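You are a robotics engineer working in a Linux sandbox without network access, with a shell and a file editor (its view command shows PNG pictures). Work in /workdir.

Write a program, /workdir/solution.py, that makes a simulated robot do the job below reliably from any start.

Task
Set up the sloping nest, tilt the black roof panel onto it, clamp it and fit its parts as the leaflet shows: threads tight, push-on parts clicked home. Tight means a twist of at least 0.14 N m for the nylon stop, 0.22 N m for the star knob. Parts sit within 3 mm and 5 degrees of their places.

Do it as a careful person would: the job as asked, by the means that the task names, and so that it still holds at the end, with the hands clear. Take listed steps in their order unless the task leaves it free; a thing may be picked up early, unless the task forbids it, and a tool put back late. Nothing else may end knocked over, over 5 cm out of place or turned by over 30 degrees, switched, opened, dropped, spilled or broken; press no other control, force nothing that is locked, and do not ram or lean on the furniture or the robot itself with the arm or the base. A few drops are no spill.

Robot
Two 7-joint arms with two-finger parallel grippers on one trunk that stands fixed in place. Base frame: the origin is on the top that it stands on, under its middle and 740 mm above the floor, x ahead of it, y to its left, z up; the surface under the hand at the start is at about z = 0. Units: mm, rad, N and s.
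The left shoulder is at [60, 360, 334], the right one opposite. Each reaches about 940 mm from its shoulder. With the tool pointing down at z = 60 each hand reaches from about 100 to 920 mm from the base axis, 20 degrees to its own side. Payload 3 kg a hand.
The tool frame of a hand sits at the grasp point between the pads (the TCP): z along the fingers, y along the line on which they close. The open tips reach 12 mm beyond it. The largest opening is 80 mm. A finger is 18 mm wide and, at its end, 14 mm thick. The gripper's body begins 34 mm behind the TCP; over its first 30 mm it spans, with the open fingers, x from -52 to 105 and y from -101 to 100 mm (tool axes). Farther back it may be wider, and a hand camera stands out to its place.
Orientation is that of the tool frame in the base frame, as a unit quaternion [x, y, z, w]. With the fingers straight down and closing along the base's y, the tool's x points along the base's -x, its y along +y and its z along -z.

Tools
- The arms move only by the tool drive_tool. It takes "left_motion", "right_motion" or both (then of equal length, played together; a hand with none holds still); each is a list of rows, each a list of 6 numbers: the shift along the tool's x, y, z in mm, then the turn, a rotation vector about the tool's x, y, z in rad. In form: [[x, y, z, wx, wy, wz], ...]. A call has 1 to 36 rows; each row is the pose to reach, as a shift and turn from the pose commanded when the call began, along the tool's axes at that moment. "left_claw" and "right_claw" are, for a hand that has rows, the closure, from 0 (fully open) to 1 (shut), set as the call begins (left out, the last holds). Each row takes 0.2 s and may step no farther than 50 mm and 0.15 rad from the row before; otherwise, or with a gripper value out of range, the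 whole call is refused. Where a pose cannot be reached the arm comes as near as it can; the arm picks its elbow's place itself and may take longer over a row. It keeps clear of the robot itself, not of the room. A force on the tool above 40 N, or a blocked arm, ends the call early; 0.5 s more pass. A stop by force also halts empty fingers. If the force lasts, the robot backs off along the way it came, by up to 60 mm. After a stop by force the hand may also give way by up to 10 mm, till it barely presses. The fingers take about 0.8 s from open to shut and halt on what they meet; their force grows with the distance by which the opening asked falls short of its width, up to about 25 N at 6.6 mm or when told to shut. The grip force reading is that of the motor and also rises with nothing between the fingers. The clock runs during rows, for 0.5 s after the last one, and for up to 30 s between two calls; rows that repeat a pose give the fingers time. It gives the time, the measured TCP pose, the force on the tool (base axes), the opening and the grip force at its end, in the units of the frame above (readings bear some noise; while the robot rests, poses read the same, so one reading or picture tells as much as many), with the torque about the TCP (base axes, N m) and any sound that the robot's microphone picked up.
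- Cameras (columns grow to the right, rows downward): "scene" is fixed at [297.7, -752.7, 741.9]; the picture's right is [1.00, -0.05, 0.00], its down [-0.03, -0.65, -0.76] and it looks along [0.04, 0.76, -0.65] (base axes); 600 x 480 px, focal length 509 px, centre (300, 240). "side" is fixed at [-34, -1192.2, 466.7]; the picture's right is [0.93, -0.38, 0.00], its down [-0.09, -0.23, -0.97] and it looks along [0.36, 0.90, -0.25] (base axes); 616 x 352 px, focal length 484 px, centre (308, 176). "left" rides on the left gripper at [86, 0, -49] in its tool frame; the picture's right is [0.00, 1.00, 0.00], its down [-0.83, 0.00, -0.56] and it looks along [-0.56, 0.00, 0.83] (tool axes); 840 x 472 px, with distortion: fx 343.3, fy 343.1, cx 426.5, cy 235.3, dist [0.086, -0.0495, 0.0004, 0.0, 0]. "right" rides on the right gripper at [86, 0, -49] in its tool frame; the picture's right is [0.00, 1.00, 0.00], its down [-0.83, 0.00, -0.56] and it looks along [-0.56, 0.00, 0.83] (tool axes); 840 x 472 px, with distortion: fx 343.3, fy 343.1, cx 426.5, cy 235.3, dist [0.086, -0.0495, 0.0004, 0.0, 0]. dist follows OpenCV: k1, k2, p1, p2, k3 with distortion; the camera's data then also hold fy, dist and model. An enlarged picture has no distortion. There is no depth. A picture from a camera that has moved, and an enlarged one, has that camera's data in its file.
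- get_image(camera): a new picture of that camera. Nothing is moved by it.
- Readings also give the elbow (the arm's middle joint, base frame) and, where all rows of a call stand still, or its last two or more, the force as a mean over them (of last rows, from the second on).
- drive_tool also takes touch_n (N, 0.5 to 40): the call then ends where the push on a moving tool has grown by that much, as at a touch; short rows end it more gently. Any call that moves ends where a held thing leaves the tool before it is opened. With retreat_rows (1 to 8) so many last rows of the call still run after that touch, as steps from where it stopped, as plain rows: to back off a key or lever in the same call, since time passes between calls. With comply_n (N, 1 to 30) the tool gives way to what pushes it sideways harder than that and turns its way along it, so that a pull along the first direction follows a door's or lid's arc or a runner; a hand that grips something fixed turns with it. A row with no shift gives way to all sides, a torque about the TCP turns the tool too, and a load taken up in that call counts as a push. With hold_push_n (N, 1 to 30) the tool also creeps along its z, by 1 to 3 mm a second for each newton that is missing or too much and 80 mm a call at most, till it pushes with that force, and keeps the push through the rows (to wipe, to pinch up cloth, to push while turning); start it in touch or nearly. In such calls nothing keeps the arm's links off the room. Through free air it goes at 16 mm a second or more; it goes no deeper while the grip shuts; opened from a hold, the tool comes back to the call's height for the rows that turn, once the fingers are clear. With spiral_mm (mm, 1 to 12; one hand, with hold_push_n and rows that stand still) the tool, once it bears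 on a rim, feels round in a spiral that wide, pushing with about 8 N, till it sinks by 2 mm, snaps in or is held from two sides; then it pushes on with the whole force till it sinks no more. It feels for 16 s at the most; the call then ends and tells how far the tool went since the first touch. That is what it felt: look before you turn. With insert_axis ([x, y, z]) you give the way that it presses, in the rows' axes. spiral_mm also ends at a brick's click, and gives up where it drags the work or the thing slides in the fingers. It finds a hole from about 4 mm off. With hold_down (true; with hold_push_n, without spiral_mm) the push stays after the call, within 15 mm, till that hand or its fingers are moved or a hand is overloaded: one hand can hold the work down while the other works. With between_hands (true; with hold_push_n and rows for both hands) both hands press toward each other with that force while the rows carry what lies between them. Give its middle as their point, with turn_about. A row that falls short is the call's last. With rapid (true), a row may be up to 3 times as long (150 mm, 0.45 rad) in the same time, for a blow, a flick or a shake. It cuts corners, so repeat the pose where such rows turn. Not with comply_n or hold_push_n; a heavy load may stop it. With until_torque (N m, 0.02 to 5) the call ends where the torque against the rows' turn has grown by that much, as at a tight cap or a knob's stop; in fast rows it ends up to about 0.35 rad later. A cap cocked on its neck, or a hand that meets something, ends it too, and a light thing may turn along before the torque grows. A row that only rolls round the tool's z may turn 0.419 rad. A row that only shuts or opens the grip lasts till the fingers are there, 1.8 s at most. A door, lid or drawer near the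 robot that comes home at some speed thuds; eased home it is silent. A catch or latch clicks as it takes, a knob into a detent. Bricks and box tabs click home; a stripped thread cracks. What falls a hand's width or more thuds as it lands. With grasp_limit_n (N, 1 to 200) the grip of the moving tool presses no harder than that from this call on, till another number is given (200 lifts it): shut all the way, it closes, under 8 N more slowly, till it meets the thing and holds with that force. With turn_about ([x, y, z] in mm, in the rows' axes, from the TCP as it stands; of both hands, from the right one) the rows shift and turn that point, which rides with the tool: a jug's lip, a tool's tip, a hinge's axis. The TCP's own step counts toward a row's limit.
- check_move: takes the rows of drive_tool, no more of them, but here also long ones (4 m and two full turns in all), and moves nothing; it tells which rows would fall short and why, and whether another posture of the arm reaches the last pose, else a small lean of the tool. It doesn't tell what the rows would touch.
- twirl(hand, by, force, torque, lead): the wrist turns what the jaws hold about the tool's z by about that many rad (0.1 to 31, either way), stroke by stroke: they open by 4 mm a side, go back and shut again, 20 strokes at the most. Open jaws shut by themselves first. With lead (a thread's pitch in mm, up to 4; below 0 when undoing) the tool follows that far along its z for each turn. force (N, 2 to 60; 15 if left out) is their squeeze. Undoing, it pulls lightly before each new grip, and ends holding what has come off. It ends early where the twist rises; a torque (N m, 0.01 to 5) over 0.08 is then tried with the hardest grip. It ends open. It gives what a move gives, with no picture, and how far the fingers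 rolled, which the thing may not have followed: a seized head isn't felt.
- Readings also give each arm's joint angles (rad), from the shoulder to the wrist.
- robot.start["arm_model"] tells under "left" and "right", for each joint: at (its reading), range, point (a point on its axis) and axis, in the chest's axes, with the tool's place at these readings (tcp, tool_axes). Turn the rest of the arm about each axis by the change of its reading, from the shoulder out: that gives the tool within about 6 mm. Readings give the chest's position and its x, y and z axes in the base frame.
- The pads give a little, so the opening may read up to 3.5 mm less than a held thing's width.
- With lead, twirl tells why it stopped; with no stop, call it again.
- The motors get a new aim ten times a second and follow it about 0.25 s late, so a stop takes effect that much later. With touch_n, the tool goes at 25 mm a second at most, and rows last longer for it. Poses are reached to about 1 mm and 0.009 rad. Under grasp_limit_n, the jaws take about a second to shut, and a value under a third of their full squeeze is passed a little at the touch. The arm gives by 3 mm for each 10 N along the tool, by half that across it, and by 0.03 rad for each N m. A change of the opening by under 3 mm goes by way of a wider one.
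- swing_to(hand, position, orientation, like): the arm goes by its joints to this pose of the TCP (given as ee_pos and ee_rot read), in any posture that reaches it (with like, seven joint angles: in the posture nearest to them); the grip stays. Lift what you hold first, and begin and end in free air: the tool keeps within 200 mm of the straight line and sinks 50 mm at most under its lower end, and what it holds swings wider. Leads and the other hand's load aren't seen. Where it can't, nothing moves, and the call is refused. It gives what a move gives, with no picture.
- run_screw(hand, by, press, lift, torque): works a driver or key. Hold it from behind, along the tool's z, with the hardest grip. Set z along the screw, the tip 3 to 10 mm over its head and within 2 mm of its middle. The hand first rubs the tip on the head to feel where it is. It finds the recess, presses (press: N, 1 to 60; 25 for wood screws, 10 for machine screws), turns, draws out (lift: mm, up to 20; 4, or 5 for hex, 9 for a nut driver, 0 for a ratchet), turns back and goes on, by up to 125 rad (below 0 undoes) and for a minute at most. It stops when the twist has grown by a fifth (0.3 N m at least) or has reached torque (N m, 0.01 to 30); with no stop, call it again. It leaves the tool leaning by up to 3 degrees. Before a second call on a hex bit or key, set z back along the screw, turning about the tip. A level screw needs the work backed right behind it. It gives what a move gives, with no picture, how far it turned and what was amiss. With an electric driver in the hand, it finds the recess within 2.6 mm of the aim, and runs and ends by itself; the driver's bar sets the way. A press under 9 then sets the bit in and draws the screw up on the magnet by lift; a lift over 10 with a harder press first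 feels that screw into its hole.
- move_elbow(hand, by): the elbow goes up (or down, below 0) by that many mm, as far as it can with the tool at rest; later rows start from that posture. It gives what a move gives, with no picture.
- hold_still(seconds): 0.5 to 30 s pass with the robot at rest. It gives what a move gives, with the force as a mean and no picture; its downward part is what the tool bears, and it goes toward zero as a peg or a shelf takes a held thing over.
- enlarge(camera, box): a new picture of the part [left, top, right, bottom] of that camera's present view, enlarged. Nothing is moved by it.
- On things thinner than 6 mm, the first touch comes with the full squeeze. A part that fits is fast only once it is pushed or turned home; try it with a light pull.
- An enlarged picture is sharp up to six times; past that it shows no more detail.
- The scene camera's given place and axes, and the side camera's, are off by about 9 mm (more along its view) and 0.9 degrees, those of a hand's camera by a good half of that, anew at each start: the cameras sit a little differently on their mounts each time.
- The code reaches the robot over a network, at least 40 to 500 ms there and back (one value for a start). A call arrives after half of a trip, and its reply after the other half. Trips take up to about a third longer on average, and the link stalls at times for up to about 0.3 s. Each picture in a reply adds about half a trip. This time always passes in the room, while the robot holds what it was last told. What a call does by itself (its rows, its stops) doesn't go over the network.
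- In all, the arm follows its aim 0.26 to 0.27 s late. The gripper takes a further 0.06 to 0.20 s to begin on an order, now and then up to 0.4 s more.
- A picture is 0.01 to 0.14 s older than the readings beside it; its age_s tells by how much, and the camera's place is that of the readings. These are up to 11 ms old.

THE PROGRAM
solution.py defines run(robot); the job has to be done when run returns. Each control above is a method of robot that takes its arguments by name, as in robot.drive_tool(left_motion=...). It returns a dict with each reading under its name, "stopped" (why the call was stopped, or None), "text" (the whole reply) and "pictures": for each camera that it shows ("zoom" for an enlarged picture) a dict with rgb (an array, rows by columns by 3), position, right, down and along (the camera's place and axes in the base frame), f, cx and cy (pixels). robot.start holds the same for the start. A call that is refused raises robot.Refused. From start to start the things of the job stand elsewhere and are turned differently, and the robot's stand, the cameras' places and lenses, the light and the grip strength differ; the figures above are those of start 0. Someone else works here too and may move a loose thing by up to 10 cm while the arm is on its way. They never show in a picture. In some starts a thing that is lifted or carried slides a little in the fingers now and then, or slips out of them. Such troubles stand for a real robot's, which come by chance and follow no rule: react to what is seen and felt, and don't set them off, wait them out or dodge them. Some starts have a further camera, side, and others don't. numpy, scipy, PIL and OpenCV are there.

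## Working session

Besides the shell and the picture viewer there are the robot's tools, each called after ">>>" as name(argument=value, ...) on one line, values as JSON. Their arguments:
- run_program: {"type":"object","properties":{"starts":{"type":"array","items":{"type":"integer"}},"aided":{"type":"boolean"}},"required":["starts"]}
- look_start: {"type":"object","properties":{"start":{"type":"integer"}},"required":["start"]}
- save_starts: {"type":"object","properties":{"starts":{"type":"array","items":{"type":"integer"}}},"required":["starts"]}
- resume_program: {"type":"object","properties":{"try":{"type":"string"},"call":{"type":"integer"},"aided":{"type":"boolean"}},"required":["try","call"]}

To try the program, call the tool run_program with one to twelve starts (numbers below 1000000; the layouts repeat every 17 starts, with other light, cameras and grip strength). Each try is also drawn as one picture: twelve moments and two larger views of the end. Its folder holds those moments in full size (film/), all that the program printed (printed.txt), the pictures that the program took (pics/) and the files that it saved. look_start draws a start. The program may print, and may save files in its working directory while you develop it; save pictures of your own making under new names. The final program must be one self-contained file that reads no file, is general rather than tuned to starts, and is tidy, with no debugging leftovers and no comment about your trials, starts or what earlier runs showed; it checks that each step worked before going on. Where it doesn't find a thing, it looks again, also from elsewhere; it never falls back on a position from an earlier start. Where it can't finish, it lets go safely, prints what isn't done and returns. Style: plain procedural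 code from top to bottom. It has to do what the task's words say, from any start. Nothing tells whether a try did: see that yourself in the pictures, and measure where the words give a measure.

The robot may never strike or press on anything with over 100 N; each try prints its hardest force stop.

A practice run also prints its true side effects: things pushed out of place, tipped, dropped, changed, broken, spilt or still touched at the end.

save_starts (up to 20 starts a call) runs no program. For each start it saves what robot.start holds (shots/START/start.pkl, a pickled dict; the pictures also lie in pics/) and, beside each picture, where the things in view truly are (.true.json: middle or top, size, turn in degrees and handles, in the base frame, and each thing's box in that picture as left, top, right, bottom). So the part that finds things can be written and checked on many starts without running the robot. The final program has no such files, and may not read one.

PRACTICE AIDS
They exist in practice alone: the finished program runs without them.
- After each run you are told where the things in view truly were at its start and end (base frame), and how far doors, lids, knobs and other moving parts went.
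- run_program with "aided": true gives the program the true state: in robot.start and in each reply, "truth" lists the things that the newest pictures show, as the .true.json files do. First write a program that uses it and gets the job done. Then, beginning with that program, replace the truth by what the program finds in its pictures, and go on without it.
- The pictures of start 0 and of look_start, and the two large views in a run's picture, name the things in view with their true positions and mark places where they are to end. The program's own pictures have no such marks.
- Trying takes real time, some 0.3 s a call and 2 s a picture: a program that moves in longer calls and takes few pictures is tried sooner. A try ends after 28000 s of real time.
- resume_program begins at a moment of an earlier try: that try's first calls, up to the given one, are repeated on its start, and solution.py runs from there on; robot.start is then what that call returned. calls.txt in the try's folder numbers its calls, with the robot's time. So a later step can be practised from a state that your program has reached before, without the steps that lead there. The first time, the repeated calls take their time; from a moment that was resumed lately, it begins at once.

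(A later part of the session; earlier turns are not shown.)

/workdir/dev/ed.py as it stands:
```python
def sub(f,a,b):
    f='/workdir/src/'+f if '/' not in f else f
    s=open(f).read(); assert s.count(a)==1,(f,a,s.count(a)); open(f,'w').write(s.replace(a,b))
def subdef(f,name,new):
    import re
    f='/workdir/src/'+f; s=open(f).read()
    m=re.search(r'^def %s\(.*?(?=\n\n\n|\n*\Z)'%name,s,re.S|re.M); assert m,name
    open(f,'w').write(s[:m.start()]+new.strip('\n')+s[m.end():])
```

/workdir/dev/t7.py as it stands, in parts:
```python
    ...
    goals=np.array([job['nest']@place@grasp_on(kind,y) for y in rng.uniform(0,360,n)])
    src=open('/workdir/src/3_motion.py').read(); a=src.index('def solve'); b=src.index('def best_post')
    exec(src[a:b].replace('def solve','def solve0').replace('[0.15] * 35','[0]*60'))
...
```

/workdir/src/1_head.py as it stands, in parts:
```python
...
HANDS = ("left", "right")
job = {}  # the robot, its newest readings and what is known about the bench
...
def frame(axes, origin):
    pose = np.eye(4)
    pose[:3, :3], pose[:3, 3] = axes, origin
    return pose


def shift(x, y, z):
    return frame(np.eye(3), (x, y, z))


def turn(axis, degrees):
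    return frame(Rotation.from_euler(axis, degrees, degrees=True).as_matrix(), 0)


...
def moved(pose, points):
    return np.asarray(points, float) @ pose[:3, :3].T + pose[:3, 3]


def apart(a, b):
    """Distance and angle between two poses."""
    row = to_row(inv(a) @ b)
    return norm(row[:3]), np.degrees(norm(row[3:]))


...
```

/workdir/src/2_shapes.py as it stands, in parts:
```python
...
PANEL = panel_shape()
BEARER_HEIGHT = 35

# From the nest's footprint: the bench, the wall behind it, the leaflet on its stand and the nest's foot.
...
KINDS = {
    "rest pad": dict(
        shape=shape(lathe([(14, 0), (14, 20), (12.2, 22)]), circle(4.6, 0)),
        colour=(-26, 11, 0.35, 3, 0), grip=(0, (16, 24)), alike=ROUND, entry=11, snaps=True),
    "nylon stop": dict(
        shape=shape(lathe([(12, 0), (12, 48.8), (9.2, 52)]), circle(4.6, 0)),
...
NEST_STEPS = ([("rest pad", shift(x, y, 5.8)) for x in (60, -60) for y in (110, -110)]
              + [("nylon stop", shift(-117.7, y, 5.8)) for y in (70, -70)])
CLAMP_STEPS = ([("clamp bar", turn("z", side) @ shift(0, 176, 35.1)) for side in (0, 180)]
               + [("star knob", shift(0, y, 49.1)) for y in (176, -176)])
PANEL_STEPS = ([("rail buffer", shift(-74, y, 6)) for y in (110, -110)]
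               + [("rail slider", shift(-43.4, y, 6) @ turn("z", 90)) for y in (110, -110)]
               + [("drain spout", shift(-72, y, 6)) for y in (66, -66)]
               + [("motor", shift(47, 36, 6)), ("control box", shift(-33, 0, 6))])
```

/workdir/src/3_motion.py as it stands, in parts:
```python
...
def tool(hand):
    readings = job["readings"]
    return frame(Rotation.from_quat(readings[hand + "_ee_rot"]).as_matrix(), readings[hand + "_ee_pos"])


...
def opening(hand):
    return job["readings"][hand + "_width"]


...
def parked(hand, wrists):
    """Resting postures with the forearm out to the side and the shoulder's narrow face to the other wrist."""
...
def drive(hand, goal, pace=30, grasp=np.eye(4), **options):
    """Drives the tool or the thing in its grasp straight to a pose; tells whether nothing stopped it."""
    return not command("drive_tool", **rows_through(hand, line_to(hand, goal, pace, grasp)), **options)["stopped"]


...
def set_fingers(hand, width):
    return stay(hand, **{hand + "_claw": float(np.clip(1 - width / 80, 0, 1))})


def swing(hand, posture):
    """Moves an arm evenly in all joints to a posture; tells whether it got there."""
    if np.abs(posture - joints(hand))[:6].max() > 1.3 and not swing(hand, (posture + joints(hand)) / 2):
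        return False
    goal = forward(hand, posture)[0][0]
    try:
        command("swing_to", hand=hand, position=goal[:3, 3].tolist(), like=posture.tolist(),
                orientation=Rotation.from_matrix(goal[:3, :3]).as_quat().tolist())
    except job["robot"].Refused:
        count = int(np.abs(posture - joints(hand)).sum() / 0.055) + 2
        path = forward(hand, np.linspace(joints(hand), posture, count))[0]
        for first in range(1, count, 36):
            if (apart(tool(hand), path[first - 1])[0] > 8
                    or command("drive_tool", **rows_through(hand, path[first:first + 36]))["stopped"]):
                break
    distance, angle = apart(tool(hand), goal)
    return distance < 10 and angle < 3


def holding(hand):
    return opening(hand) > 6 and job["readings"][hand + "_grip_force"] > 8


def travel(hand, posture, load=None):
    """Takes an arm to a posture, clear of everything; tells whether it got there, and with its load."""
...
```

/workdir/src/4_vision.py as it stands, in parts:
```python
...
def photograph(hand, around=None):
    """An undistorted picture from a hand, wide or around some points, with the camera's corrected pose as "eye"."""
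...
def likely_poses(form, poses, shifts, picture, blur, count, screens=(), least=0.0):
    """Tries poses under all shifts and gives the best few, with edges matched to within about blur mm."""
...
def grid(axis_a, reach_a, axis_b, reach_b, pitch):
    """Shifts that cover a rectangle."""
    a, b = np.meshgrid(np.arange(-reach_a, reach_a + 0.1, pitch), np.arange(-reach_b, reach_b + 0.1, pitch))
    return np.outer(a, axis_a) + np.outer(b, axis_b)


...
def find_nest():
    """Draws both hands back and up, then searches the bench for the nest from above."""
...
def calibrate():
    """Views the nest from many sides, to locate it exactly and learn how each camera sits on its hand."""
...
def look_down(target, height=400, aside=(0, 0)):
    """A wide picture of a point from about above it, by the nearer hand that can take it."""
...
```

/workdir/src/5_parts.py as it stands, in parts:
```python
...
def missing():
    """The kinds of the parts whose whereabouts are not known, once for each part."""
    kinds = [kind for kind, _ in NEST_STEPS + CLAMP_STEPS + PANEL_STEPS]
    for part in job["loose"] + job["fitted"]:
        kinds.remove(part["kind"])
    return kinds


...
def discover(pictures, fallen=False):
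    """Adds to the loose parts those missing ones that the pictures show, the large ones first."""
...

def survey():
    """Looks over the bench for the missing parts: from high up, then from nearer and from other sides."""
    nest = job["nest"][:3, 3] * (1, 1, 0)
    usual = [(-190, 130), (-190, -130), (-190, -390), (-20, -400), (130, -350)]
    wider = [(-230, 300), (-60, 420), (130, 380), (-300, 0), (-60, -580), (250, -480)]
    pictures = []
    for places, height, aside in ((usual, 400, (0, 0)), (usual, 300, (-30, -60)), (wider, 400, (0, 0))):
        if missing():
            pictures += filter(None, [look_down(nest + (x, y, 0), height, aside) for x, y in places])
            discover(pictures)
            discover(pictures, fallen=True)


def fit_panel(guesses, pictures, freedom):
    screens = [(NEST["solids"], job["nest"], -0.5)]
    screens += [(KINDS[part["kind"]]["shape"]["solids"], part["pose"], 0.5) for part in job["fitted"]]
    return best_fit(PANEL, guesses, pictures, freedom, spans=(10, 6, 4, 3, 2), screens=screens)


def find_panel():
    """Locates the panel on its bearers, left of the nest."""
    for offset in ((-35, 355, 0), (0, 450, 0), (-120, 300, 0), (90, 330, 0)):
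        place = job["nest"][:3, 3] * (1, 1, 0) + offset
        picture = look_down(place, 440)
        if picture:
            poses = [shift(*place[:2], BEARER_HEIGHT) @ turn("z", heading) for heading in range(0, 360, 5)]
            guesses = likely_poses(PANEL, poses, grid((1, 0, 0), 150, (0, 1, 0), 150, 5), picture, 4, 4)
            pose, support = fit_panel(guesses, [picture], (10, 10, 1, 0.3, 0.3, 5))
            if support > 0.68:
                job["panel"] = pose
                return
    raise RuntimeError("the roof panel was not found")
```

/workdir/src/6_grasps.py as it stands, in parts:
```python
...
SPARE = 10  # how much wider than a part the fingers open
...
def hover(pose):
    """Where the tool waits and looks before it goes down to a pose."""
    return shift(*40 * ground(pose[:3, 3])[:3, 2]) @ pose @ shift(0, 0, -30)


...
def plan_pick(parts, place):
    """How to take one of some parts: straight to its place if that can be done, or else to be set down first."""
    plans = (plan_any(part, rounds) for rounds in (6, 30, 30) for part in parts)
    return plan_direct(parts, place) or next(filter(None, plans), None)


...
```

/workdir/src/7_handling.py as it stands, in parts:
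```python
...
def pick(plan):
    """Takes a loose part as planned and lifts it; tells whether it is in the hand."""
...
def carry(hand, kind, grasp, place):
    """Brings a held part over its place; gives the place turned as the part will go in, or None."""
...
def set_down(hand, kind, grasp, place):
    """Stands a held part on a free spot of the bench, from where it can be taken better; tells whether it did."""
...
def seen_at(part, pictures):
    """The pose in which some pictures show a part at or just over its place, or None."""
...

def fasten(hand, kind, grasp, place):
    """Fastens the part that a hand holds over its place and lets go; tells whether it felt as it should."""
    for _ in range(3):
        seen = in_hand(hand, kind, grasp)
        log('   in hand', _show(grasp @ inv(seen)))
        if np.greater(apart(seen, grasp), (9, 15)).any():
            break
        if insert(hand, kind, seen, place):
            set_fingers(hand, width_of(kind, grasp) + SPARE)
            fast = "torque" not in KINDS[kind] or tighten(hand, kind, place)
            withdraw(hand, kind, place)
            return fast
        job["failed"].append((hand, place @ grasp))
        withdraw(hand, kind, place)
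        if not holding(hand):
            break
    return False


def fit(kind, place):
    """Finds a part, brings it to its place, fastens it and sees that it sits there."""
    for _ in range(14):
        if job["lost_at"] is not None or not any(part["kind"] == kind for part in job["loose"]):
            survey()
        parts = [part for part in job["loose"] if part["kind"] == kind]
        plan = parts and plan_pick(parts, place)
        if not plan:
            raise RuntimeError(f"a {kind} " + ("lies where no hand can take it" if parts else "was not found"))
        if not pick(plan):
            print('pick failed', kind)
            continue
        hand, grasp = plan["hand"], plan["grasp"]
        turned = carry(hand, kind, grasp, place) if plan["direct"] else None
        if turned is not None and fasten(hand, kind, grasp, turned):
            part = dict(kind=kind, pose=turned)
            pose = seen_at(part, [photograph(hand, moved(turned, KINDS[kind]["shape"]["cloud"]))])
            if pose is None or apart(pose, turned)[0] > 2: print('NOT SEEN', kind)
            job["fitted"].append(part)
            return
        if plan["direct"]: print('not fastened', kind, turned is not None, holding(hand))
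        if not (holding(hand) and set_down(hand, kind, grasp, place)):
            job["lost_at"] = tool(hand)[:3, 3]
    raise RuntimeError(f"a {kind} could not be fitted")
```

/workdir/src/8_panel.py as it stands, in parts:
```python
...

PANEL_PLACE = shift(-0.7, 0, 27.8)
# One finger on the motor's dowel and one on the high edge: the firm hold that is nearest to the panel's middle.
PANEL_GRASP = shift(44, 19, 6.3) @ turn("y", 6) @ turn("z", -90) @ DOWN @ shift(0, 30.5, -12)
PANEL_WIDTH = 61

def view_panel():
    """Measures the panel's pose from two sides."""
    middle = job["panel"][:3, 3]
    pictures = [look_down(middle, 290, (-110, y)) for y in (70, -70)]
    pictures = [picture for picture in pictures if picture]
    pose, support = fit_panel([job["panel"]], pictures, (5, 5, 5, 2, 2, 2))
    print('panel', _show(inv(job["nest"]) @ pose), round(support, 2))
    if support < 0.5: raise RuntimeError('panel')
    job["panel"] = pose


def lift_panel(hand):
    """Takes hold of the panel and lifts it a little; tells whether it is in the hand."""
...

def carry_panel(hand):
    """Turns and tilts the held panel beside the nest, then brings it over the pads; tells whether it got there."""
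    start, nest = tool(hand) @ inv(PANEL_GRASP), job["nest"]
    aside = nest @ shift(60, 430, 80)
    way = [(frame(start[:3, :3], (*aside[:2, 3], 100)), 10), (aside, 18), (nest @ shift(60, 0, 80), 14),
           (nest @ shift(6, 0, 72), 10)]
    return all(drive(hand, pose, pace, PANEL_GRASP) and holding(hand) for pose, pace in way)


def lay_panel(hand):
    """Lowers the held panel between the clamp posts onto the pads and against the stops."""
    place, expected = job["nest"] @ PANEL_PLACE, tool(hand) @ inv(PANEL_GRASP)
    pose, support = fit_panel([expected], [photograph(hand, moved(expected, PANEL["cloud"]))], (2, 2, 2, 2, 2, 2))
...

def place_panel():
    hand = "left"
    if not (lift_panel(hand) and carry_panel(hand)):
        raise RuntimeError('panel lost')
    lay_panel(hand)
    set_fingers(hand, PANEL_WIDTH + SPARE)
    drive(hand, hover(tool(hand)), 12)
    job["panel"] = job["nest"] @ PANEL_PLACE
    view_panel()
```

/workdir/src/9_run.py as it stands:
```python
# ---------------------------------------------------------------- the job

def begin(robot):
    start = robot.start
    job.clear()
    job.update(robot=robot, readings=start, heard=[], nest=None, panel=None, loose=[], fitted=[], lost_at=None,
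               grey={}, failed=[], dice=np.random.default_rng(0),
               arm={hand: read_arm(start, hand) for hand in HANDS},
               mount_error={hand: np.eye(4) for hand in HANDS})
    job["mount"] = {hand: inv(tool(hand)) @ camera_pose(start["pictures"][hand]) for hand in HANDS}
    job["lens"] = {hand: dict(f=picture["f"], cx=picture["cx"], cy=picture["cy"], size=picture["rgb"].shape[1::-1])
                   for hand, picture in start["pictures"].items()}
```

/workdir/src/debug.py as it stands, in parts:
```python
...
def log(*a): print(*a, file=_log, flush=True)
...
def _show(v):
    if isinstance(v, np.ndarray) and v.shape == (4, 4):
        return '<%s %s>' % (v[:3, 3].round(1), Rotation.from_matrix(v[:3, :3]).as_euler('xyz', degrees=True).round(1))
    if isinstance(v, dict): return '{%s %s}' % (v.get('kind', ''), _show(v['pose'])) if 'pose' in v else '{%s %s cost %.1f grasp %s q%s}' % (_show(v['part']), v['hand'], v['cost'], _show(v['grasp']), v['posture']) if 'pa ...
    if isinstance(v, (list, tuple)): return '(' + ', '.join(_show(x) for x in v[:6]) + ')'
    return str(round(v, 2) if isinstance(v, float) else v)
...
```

```bash
cd /workdir; grep -E "^   |twirl|tighten [lr]|heard" runs/016_start0/log.txt | cut -c1-200 | sed -E 's/ +/ /g; s/F \[.*M \[[^]]*\]//' | head -120
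```

```text
 panel touch <[0.1 0.1 0.7] [ 0.1 -0.3 0.1]>
 panel in hand <[ 0.1 -0.1 -0.1] [0. 0.2 0.1]> 0.8331234576681743
 panel down <[ 0.5 -0.4 -0.4] [-0.1 -0.1 0. ]>
 in hand <[ 0.3 0.6 -2.1] [0. 0. 0.]>
 h touch <[0.4 0.5 0.5] [ 0.1 0.2 -0.3]>
 h push <[ 0.4 0.9 -0.5] [ 0.1 0.2 -0.4]>
 seen clamp bar <[-0.4 0.5 -0.6] [-0. 0. -0.4]> 0.88 []
 in hand <[-0.1 -0.5 0.7] [-0. -0. -0.]>
 h touch <[ 0.4 0.7 13.6] [-0.1 -0.1 0.1]>
 h push <[0.4 0.1 1.8] [-0. 0.1 -0.2]>
 seen clamp bar <[ 1.1 0.3 -0.7] [0.1 0.1 1.3]> 0.93 []
 in hand <[-0.5 -0.2 -0.4] [0. 0. 0.]>
 h touch <[-0.6 0.3 7.9] [ 0.2 -0.1 -0.1]>
 h push <[-0.6 0.3 7.9] [ 0.1 -0.1 -0.1]>
425 871.4 fit/fasten/tighten l {'by': 12.57, 'force': 20, 'torque': 0.3, 'lead': 1.25} [389.6 226.1 181.7]  w 48.8 0.0 ['fingers rolled: 12.566', 'strokes: 5']
 h twirl <[0.1 0.3 5.8] [ -0.4 0.6 179.1]>
426 925.0 fit/fasten/tighten l {'by': 12.57, 'force': 20, 'torque': 0.3, 'lead': 1.25} [390.4 226. 179. ]  w 48.8 0.0 ['fingers rolled: 12.566', 'strokes: 6']
 h twirl <[-0.4 0.7 3.1] [ -0.2 0.4 178.3]>
427 978.5 fit/fasten/tighten l {'by': 12.57, 'force': 20, 'torque': 0.3, 'lead': 1.25} [392.4 225.7 178.3]  w 48.8 0.0 ['fingers rolled: 12.566', 'strokes: 6']
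 h twirl <[-0. -0.5 1.5] [ -0.5 0.3 177.3]>
428 991.4 fit/fasten/tighten l {'by': 12.57, 'force': 20, 'torque': 0.3, 'lead': 1.25} [392.4 225.4 178.1]  w 48.8 0.1 ['fingers rolled: 0.175', 'strokes: 2', '
 h twirl <[-0.2 -0.6 1.3] [ -0.6 0.4 162.2]>
429 1004.1 fit/fasten/tighten l {'by': 0.5, 'force': 20, 'torque': 0.3, 'lead': 1.25} [392.5 225.2 178. ]  w 48.9 0.0 ['fingers rolled: 0.175', 'strokes: 2', 's
 h twirl <[-0.6 -0.8 1.2] [ -0.3 -0.1 151.7]>
 seen star knob <[-0.1 -0.5 0.5] [-0.1 -0. 31.2]> 0.82 []
 in hand <[-0. 0.1 0.2] [ 0. -0. 0.]>
 h touch <[-0.4 0.6 7.3] [-0. 0.4 -0.1]>
 h push <[-0.4 0.5 7.3] [-0. 0.4 -0.2]>
454 1081.9 fit/fasten/tighten l {'by': 12.57, 'force': 20, 'torque': 0.3, 'lead': 1.25} [ 390.5 -125.8 180.7]  w 48.7 0.1 ['fingers rolled: 12.566', 'strokes: 
 h twirl <[ 0.2 -0.2 4.8] [ 0.4 -0.2 179.8]>
455 1134.4 fit/fasten/tighten l {'by': 12.57, 'force': 20, 'torque': 0.3, 'lead': 1.25} [ 391.7 -125.3 178.2]  w 48.7 0.1 ['fingers rolled: 12.566', 'strokes: 
 h twirl <[ 0.2 -0.5 2. ] [ -0.1 -0.8 179.5]>
456 1185.7 fit/fasten/tighten l {'by': 12.57, 'force': 20, 'torque': 0.3, 'lead': 1.25} [ 392.7 -125.7 176.4]  w 48.7 0.0 ['fingers rolled: 12.566', 'strokes: 
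 h twirl <[ 0.2 0.1 -0. ] [ -0.5 -0.7 179.7]>
457 1207.5 fit/fasten/tighten l {'by': 12.57, 'force': 20, 'torque': 0.3, 'lead': 1.25} [ 392.8 -125.4 176.7]  w 48.7 0.1 ['fingers rolled: 0.192', 'strokes: 2
 h twirl <[ 0.2 -0.2 0.2] [ 0.4 0.5 -17.9]>
458 1220.0 fit/fasten/tighten l {'by': 0.5, 'force': 20, 'torque': 0.3, 'lead': 1.25} [ 392.8 -125.6 176.5]  w 48.7 0.0 ['fingers rolled: 0.017', 'strokes: 2',
 h twirl <[ 0.3 -0.2 -0. ] [ -0.2 0.3 -20.2]>
 seen star knob <[ 0.1 0.3 -0.2] [-0. -0. 39.7]> 0.72 []
 in hand <[ 0. 0.1 -0.9] [-0. -0. -0.]>
 h touch <[-0.3 0.3 4.4] [ 0.2 0.2 -0.2]>
488 1268.3 fit/fasten/insert/stay r {'hold_push_n': 10} [332.1 160.6 133.3]  w 14.9 25.3 ['heard: snap']
 h push <[-0.2 0.8 0.1] [0.3 0.3 0.3]>
 seen rail buffer <[-0. -0. 0.7] [ 0. -0. -0.1]> 0.93 ['heard: snap']
 in hand <[-0.1 -0.5 -0.3] [-0. -0. -0.]>
 h touch <[ 0.2 -0.1 8.3] [ 0.1 0.1 -0.1]>
510 1307.1 fit/fasten/insert/stay l {'hold_push_n': 10} [333.7 -60.2 130.9]  w 15.2 24.7 ['heard: snap']
 h push <[ 0.2 -0.3 0.1] [ 0.1 0.1 -0.2]>
 seen rail buffer <[ 0.1 -0.4 0.2] [-0.1 -0.1 -0. ]> 0.93 ['heard: snap']
 in hand <[ 0. -0.4 -0.9] [ 0. 0. -0.]>
 h touch <[-1.1 0.3 -0.2] [-0.1 0.1 -0.1]>
 h push <[ 0.1 0.1 -0.5] [-0.2 0.1 -0.1]>
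 seen rail slider <[0.3 0.8 0.2] [-0.1 -0.1 -0. ]> 0.86 []
 in hand <[-0.4 -0.1 0. ] [ 0. -0. 0.]>
 h touch <[-0.1 0.6 0.2] [-0.1 -0.4 0.2]>
 h push <[ 0.5 0.7 -0.2] [ 0.1 -0.2 0.2]>
 seen rail slider <[-0.1 -0. 1. ] [-0. -0. 0.2]> 0.64 []
 in hand <[-0.2 0.2 -1. ] [-0. -0. 0.]>
590 1438.2 fit/fasten/insert/drive r {'touch_n': 4} [340.2 116.4 124.4]  w 18.2 24.8 ['heard: snap', 'stopped in row 9 (right hand): the force on the tool chang
 h touch <[ 0.1 -0.2 -0.1] [ 0.1 -0.1 -0.2]>
 h push <[ 0.5 -0.3 -0.3] [-0.1 -0.3 -0.2]>
 seen drain spout <[0.2 0.4 0.2] [-0.1 0. -0.2]> 0.96 ['heard: snap']
 in hand <[ 0.1 -0.1 -0.5] [-0. 0. 0.]>
 h touch <[0.2 0.9 7.3] [ 0.1 0.1 -0.1]>
614 1477.3 fit/fasten/insert/stay r {'hold_push_n': 10} [339.2 -16.4 123.5]  w 17.9 25.0 ['heard: snap']
 h push <[0.3 1. 0.2] [0. 0. 0.1]>
 seen drain spout <[ 0.7 -0. 0.4] [0. 0. 0.1]> 0.9 ['heard: snap']
 in hand <[0. 0. 0.] [0. 0. 0.]>
 h touch <[-0.2 0.3 11.5] [ 0.2 0.1 -0.1]>
641 1527.8 fit/fasten/insert/stay r {'hold_push_n': 10} [439.8 70. 188.1]  w 44.1 24.5 ['heard: snap']
 h push <[-0.4 -0.1 0.1] [ 0.3 -0.2 -0. ]>
 seen motor <[-0.2 -0.1 0.3] [-0. -0.1 -0.5]> 0.77 ['heard: snap']
 in hand <[-0.2 -0.4 -0.5] [ 0. -0. -0.]>
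 h touch <[-0.5 -0.4 7.2] [ 0. 0. -0.3]>
665 1560.7 fit/fasten/insert/stay r {'hold_push_n': 10} [376.1 49.7 138.6]  w 33.8 24.7 ['heard: snap']
 h push <[ 0.2 0.2 -0.6] [ 0.1 0.1 -0.2]>
 seen control box <[ 0.1 -0.9 1.4] [ 0. -0. -0.4]> 0.78 ['heard: snap']
```

View /workdir/runs/016_start0/film.png

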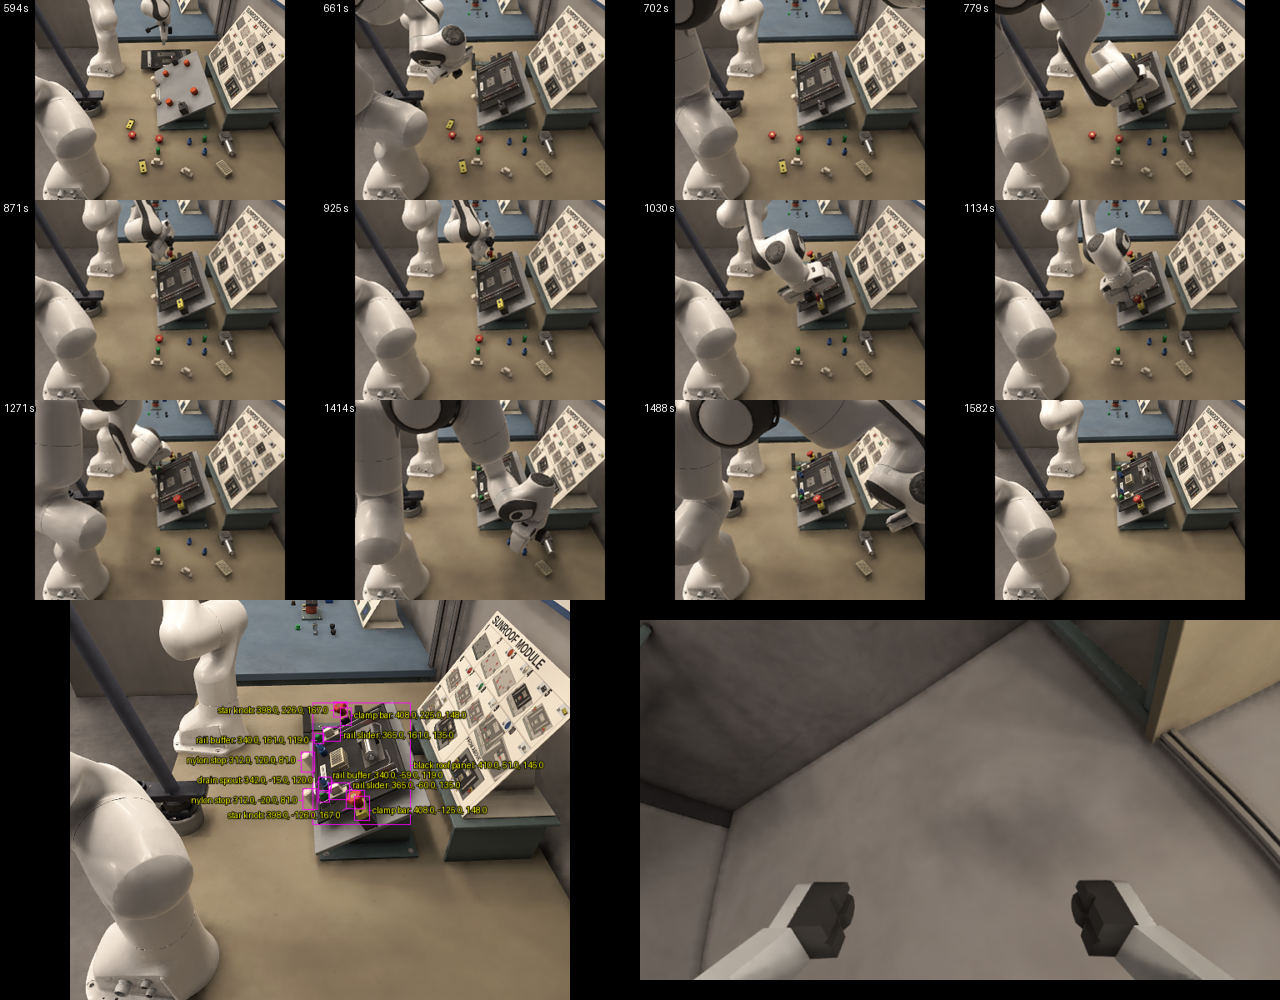

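```bash
cd /workdir && python - <<'E'
exec(open('/workdir/dev/ed.py').read())
f='5_parts.py'
subdef(f,'survey','''
def survey():
    """Looks for the missing parts: where one was lost, then over the bench from high up, from nearer and wider."""
    nest = job["nest"][:3, 3] * (1, 1, 0)
    usual = nest + [(-190, 130, 0), (-190, -130, 0), (-190, -390, 0), (-20, -400, 0), (130, -350, 0)]
    wider = nest + [(-230, 300, 0), (-60, 420, 0), (130, 380, 0), (-300, 0, 0), (-60, -580, 0), (250, -480, 0)]
    nearby = [] if job["lost_at"] is None else [job["lost_at"] * (1, 1, 0)]
    job["lost_at"], pictures = None, []
    for places, height, aside in ((nearby, 360, (0, 0)), (usual, 400, (0, 0)), (usual, 300, (-30, -60)),
                                  (wider, 400, (0, 0))):
        if missing() and len(places):
            pictures += filter(None, [look_down(place, height, aside) for place in places])
            discover(pictures)
            discover(pictures, fallen=True)
''')
subdef(f,'find_panel','''
def find_panel():
    """Locates the panel, on its bearers left of the nest or on the nest."""
    bearers = shift(*job["nest"][:2, 3], BEARER_HEIGHT)
    for place in (bearers @ shift(-35, 355, 0), job["nest"] @ PANEL_PLACE, bearers @ shift(0, 450, 0),
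                  bearers @ shift(-120, 300, 0), bearers @ shift(90, 330, 0)):
        picture = look_down(place[:3, 3], 400)
        if picture:
            poses = [place @ turn("z", heading) for heading in range(0, 360, 5)]
            guesses = likely_poses(PANEL, poses, grid(place[:3, 0], 150, place[:3, 1], 150, 5), picture, 4, 4)
            pose, support = fit_panel(guesses, [picture], (10, 10, 5, 2, 2, 5))
            if support > 0.68:
                job["panel"] = pose
                return
    raise RuntimeError("the roof panel was not found")
''')
sub('2_shapes.py','BEARER_HEIGHT = 35\n','PANEL_PLACE = shift(-0.4, 0, 27.6)\nBEARER_HEIGHT = 35\n')
sub('4_vision.py','''            if picture:
                return picture
    return None
''','''            if picture:
                return picture
    return None


def nest_views():
    """Wide pictures of the nest from its left and from its right."""
    return list(filter(None, [look_down(job["nest"][:3, 3], 310, (-120, y)) for y in (70, -70)]))
''')
f='8_panel.py'
sub(f,'PANEL_PLACE = shift(-0.7, 0, 27.8)\n','')
subdef(f,'view_panel','''
def panel_in_place(pictures):
    """Measures the panel's pose on the nest; tells whether it lies where it should."""
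    place = job["nest"] @ PANEL_PLACE
    pose, support = fit_panel([place], pictures, (5, 5, 5, 2, 2, 2))
    log('   panel', _show(inv(place) @ pose), round(support, 2))
    if support < 0.6:
        return False
    job["panel"] = pose
    return np.less(apart(pose, place), (2.5, 1.5)).all()
''')
subdef(f,'carry_panel','''
def carry_panel(hand):
    """Turns and tilts the held panel beside the nest, then brings it over the pads; tells whether it got there."""
    start, nest = tool(hand) @ inv(PANEL_GRASP), job["nest"]
    aside, (_, left, height) = nest @ shift(60, 430, 80), moved(inv(nest), start[:3, 3])
    if left < 200:
        way = [(shift(*nest[:3, 2] * max(0, 80 - height)) @ start, 5)]
    else:
        way = [(frame(start[:3, :3], (*aside[:2, 3], 100)), 10), (aside, 18), (nest @ shift(60, 0, 80), 14)]
    way.append((nest @ shift(6, 0, 72), 10))
    return all(drive(hand, pose, pace, PANEL_GRASP) and holding(hand) for pose, pace in way)
''')
subdef(f,'place_panel','''
def place_panel():
    """Tilts the panel onto the nest and sees that it lies against the stops."""
    hand = "left"
    for _ in range(6):
        carried = lift_panel(hand) and carry_panel(hand)
        if carried:
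            lay_panel(hand)
        elif holding(hand):
            lower(hand)
        set_fingers(hand, PANEL_WIDTH + SPARE)
        drive(hand, hover(tool(hand)), 12)
        if carried:
            job["panel"] = job["nest"] @ PANEL_PLACE
            if panel_in_place(nest_views()):
                return
        print('panel again', carried)
        find_panel()
    raise RuntimeError("the roof panel could not be laid on the nest")
''')
sub('3_motion.py','''def swing(hand, posture):''','''def lower(hand):
    """Lowers a hand until what it holds rests on something."""
    drive(hand, shift(0, 0, -tool(hand)[2, 3]) @ tool(hand), 5, touch_n=4)


def swing(hand, posture):''')
f='7_handling.py'
subdef(f,'fit','''
def fit(kind, place):
    """Finds a part, brings it to its place, fastens it and sees that it sits there."""
    for _ in range(14):
        if job["lost_at"] is not None or not any(part["kind"] == kind for part in job["loose"]):
            survey()
        parts = [part for part in job["loose"] if part["kind"] == kind]
        plan = parts and plan_pick(parts, place)
        if not plan:
            raise RuntimeError(f"a {kind} " + ("lies where no hand can take it" if parts else "was not found"))
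        if not pick(plan):
            print('pick failed', kind)
            continue
        hand, grasp = plan["hand"], plan["grasp"]
        turned = carry(hand, kind, grasp, place) if plan["direct"] else None
        fast = turned is not None and fasten(hand, kind, grasp, turned)
        if plan["direct"] and not fast: print('not fastened', kind, turned is not None, holding(hand))
        if holding(hand):
            if set_down(hand, kind, grasp, place):
                continue
        elif turned is not None:
            part = dict(kind=kind, pose=turned)
            pose = seen_at(part, [photograph(hand, moved(turned, KINDS[kind]["shape"]["cloud"]))])
            if not sits(pose, turned):
                print('second look', kind)
                pose = seen_at(part, nest_views())
            if fast and sits(pose, turned):
                job["fitted"].append(part)
                return
            if pose is not None:
                job["loose"].append(dict(kind=kind, pose=pose))
                continue
        print('lost', kind)
        job["lost_at"] = tool(hand)[:3, 3]
    raise RuntimeError(f"a {kind} could not be fitted")
''')
sub(f,'''def fasten(''','''def sits(pose, place):
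    return pose is not None and apart(pose, place)[0] < 2.5


def fasten(''')
open('/workdir/src/9_run.py','a').write('''def build():
    """Goes through the leaflet's steps, and looks the finished module over."""
    find_nest()
    calibrate()
    find_panel()
    survey()
    for kind, place in NEST_STEPS:
        fit(kind, job["nest"] @ place)
    place_panel()
    for kind, place in CLAMP_STEPS:
        fit(kind, job["nest"] @ place)
    if not panel_in_place(nest_views()):
        raise RuntimeError("the roof panel shifted while it was clamped")
    for kind, place in PANEL_STEPS:
        fit(kind, job["panel"] @ place)
    pictures = nest_views()
    if not panel_in_place(pictures):
        raise RuntimeError("the roof panel shifted while its parts were fitted")
    for part in job["fitted"]:
        if part["kind"] != "rest pad" and not sits(seen_at(part, pictures), part["pose"]):
            print(f"Not confirmed at the last look: a {part['kind']}.")


def stand_clear(hand):
    """Puts down whatever a hand still holds, and takes the arm out of the way."""
    if holding(hand):
        lower(hand)
        set_fingers(hand, opening(hand) + 2 * SPARE)
        drive(hand, hover(tool(hand)), 12)
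    if job["nest"] is not None:
        travel(hand, parked(hand, job["nest"][:3, 3])[0])


def run(robot):
    begin(robot)
    try:
        build()
        print("The module is built.")
    except (RuntimeError, robot.Refused) as trouble:
        steps = [kind for kind, _ in NEST_STEPS + CLAMP_STEPS + PANEL_STEPS][len(job["fitted"]):]
        print(f"Not finished: {trouble}. Not fitted: {', '.join(steps) or 'nothing'}.")
    for hand in sorted(HANDS, key=holding, reverse=True):
        stand_clear(hand)
''')
E
cat > src/t_all.py <<'E'
TRACE=['fit_panel','plan_direct','plan_any','plan_strokes','confirm','discover']
E
./mk.sh t_all.py
```

```text
(no output)
```

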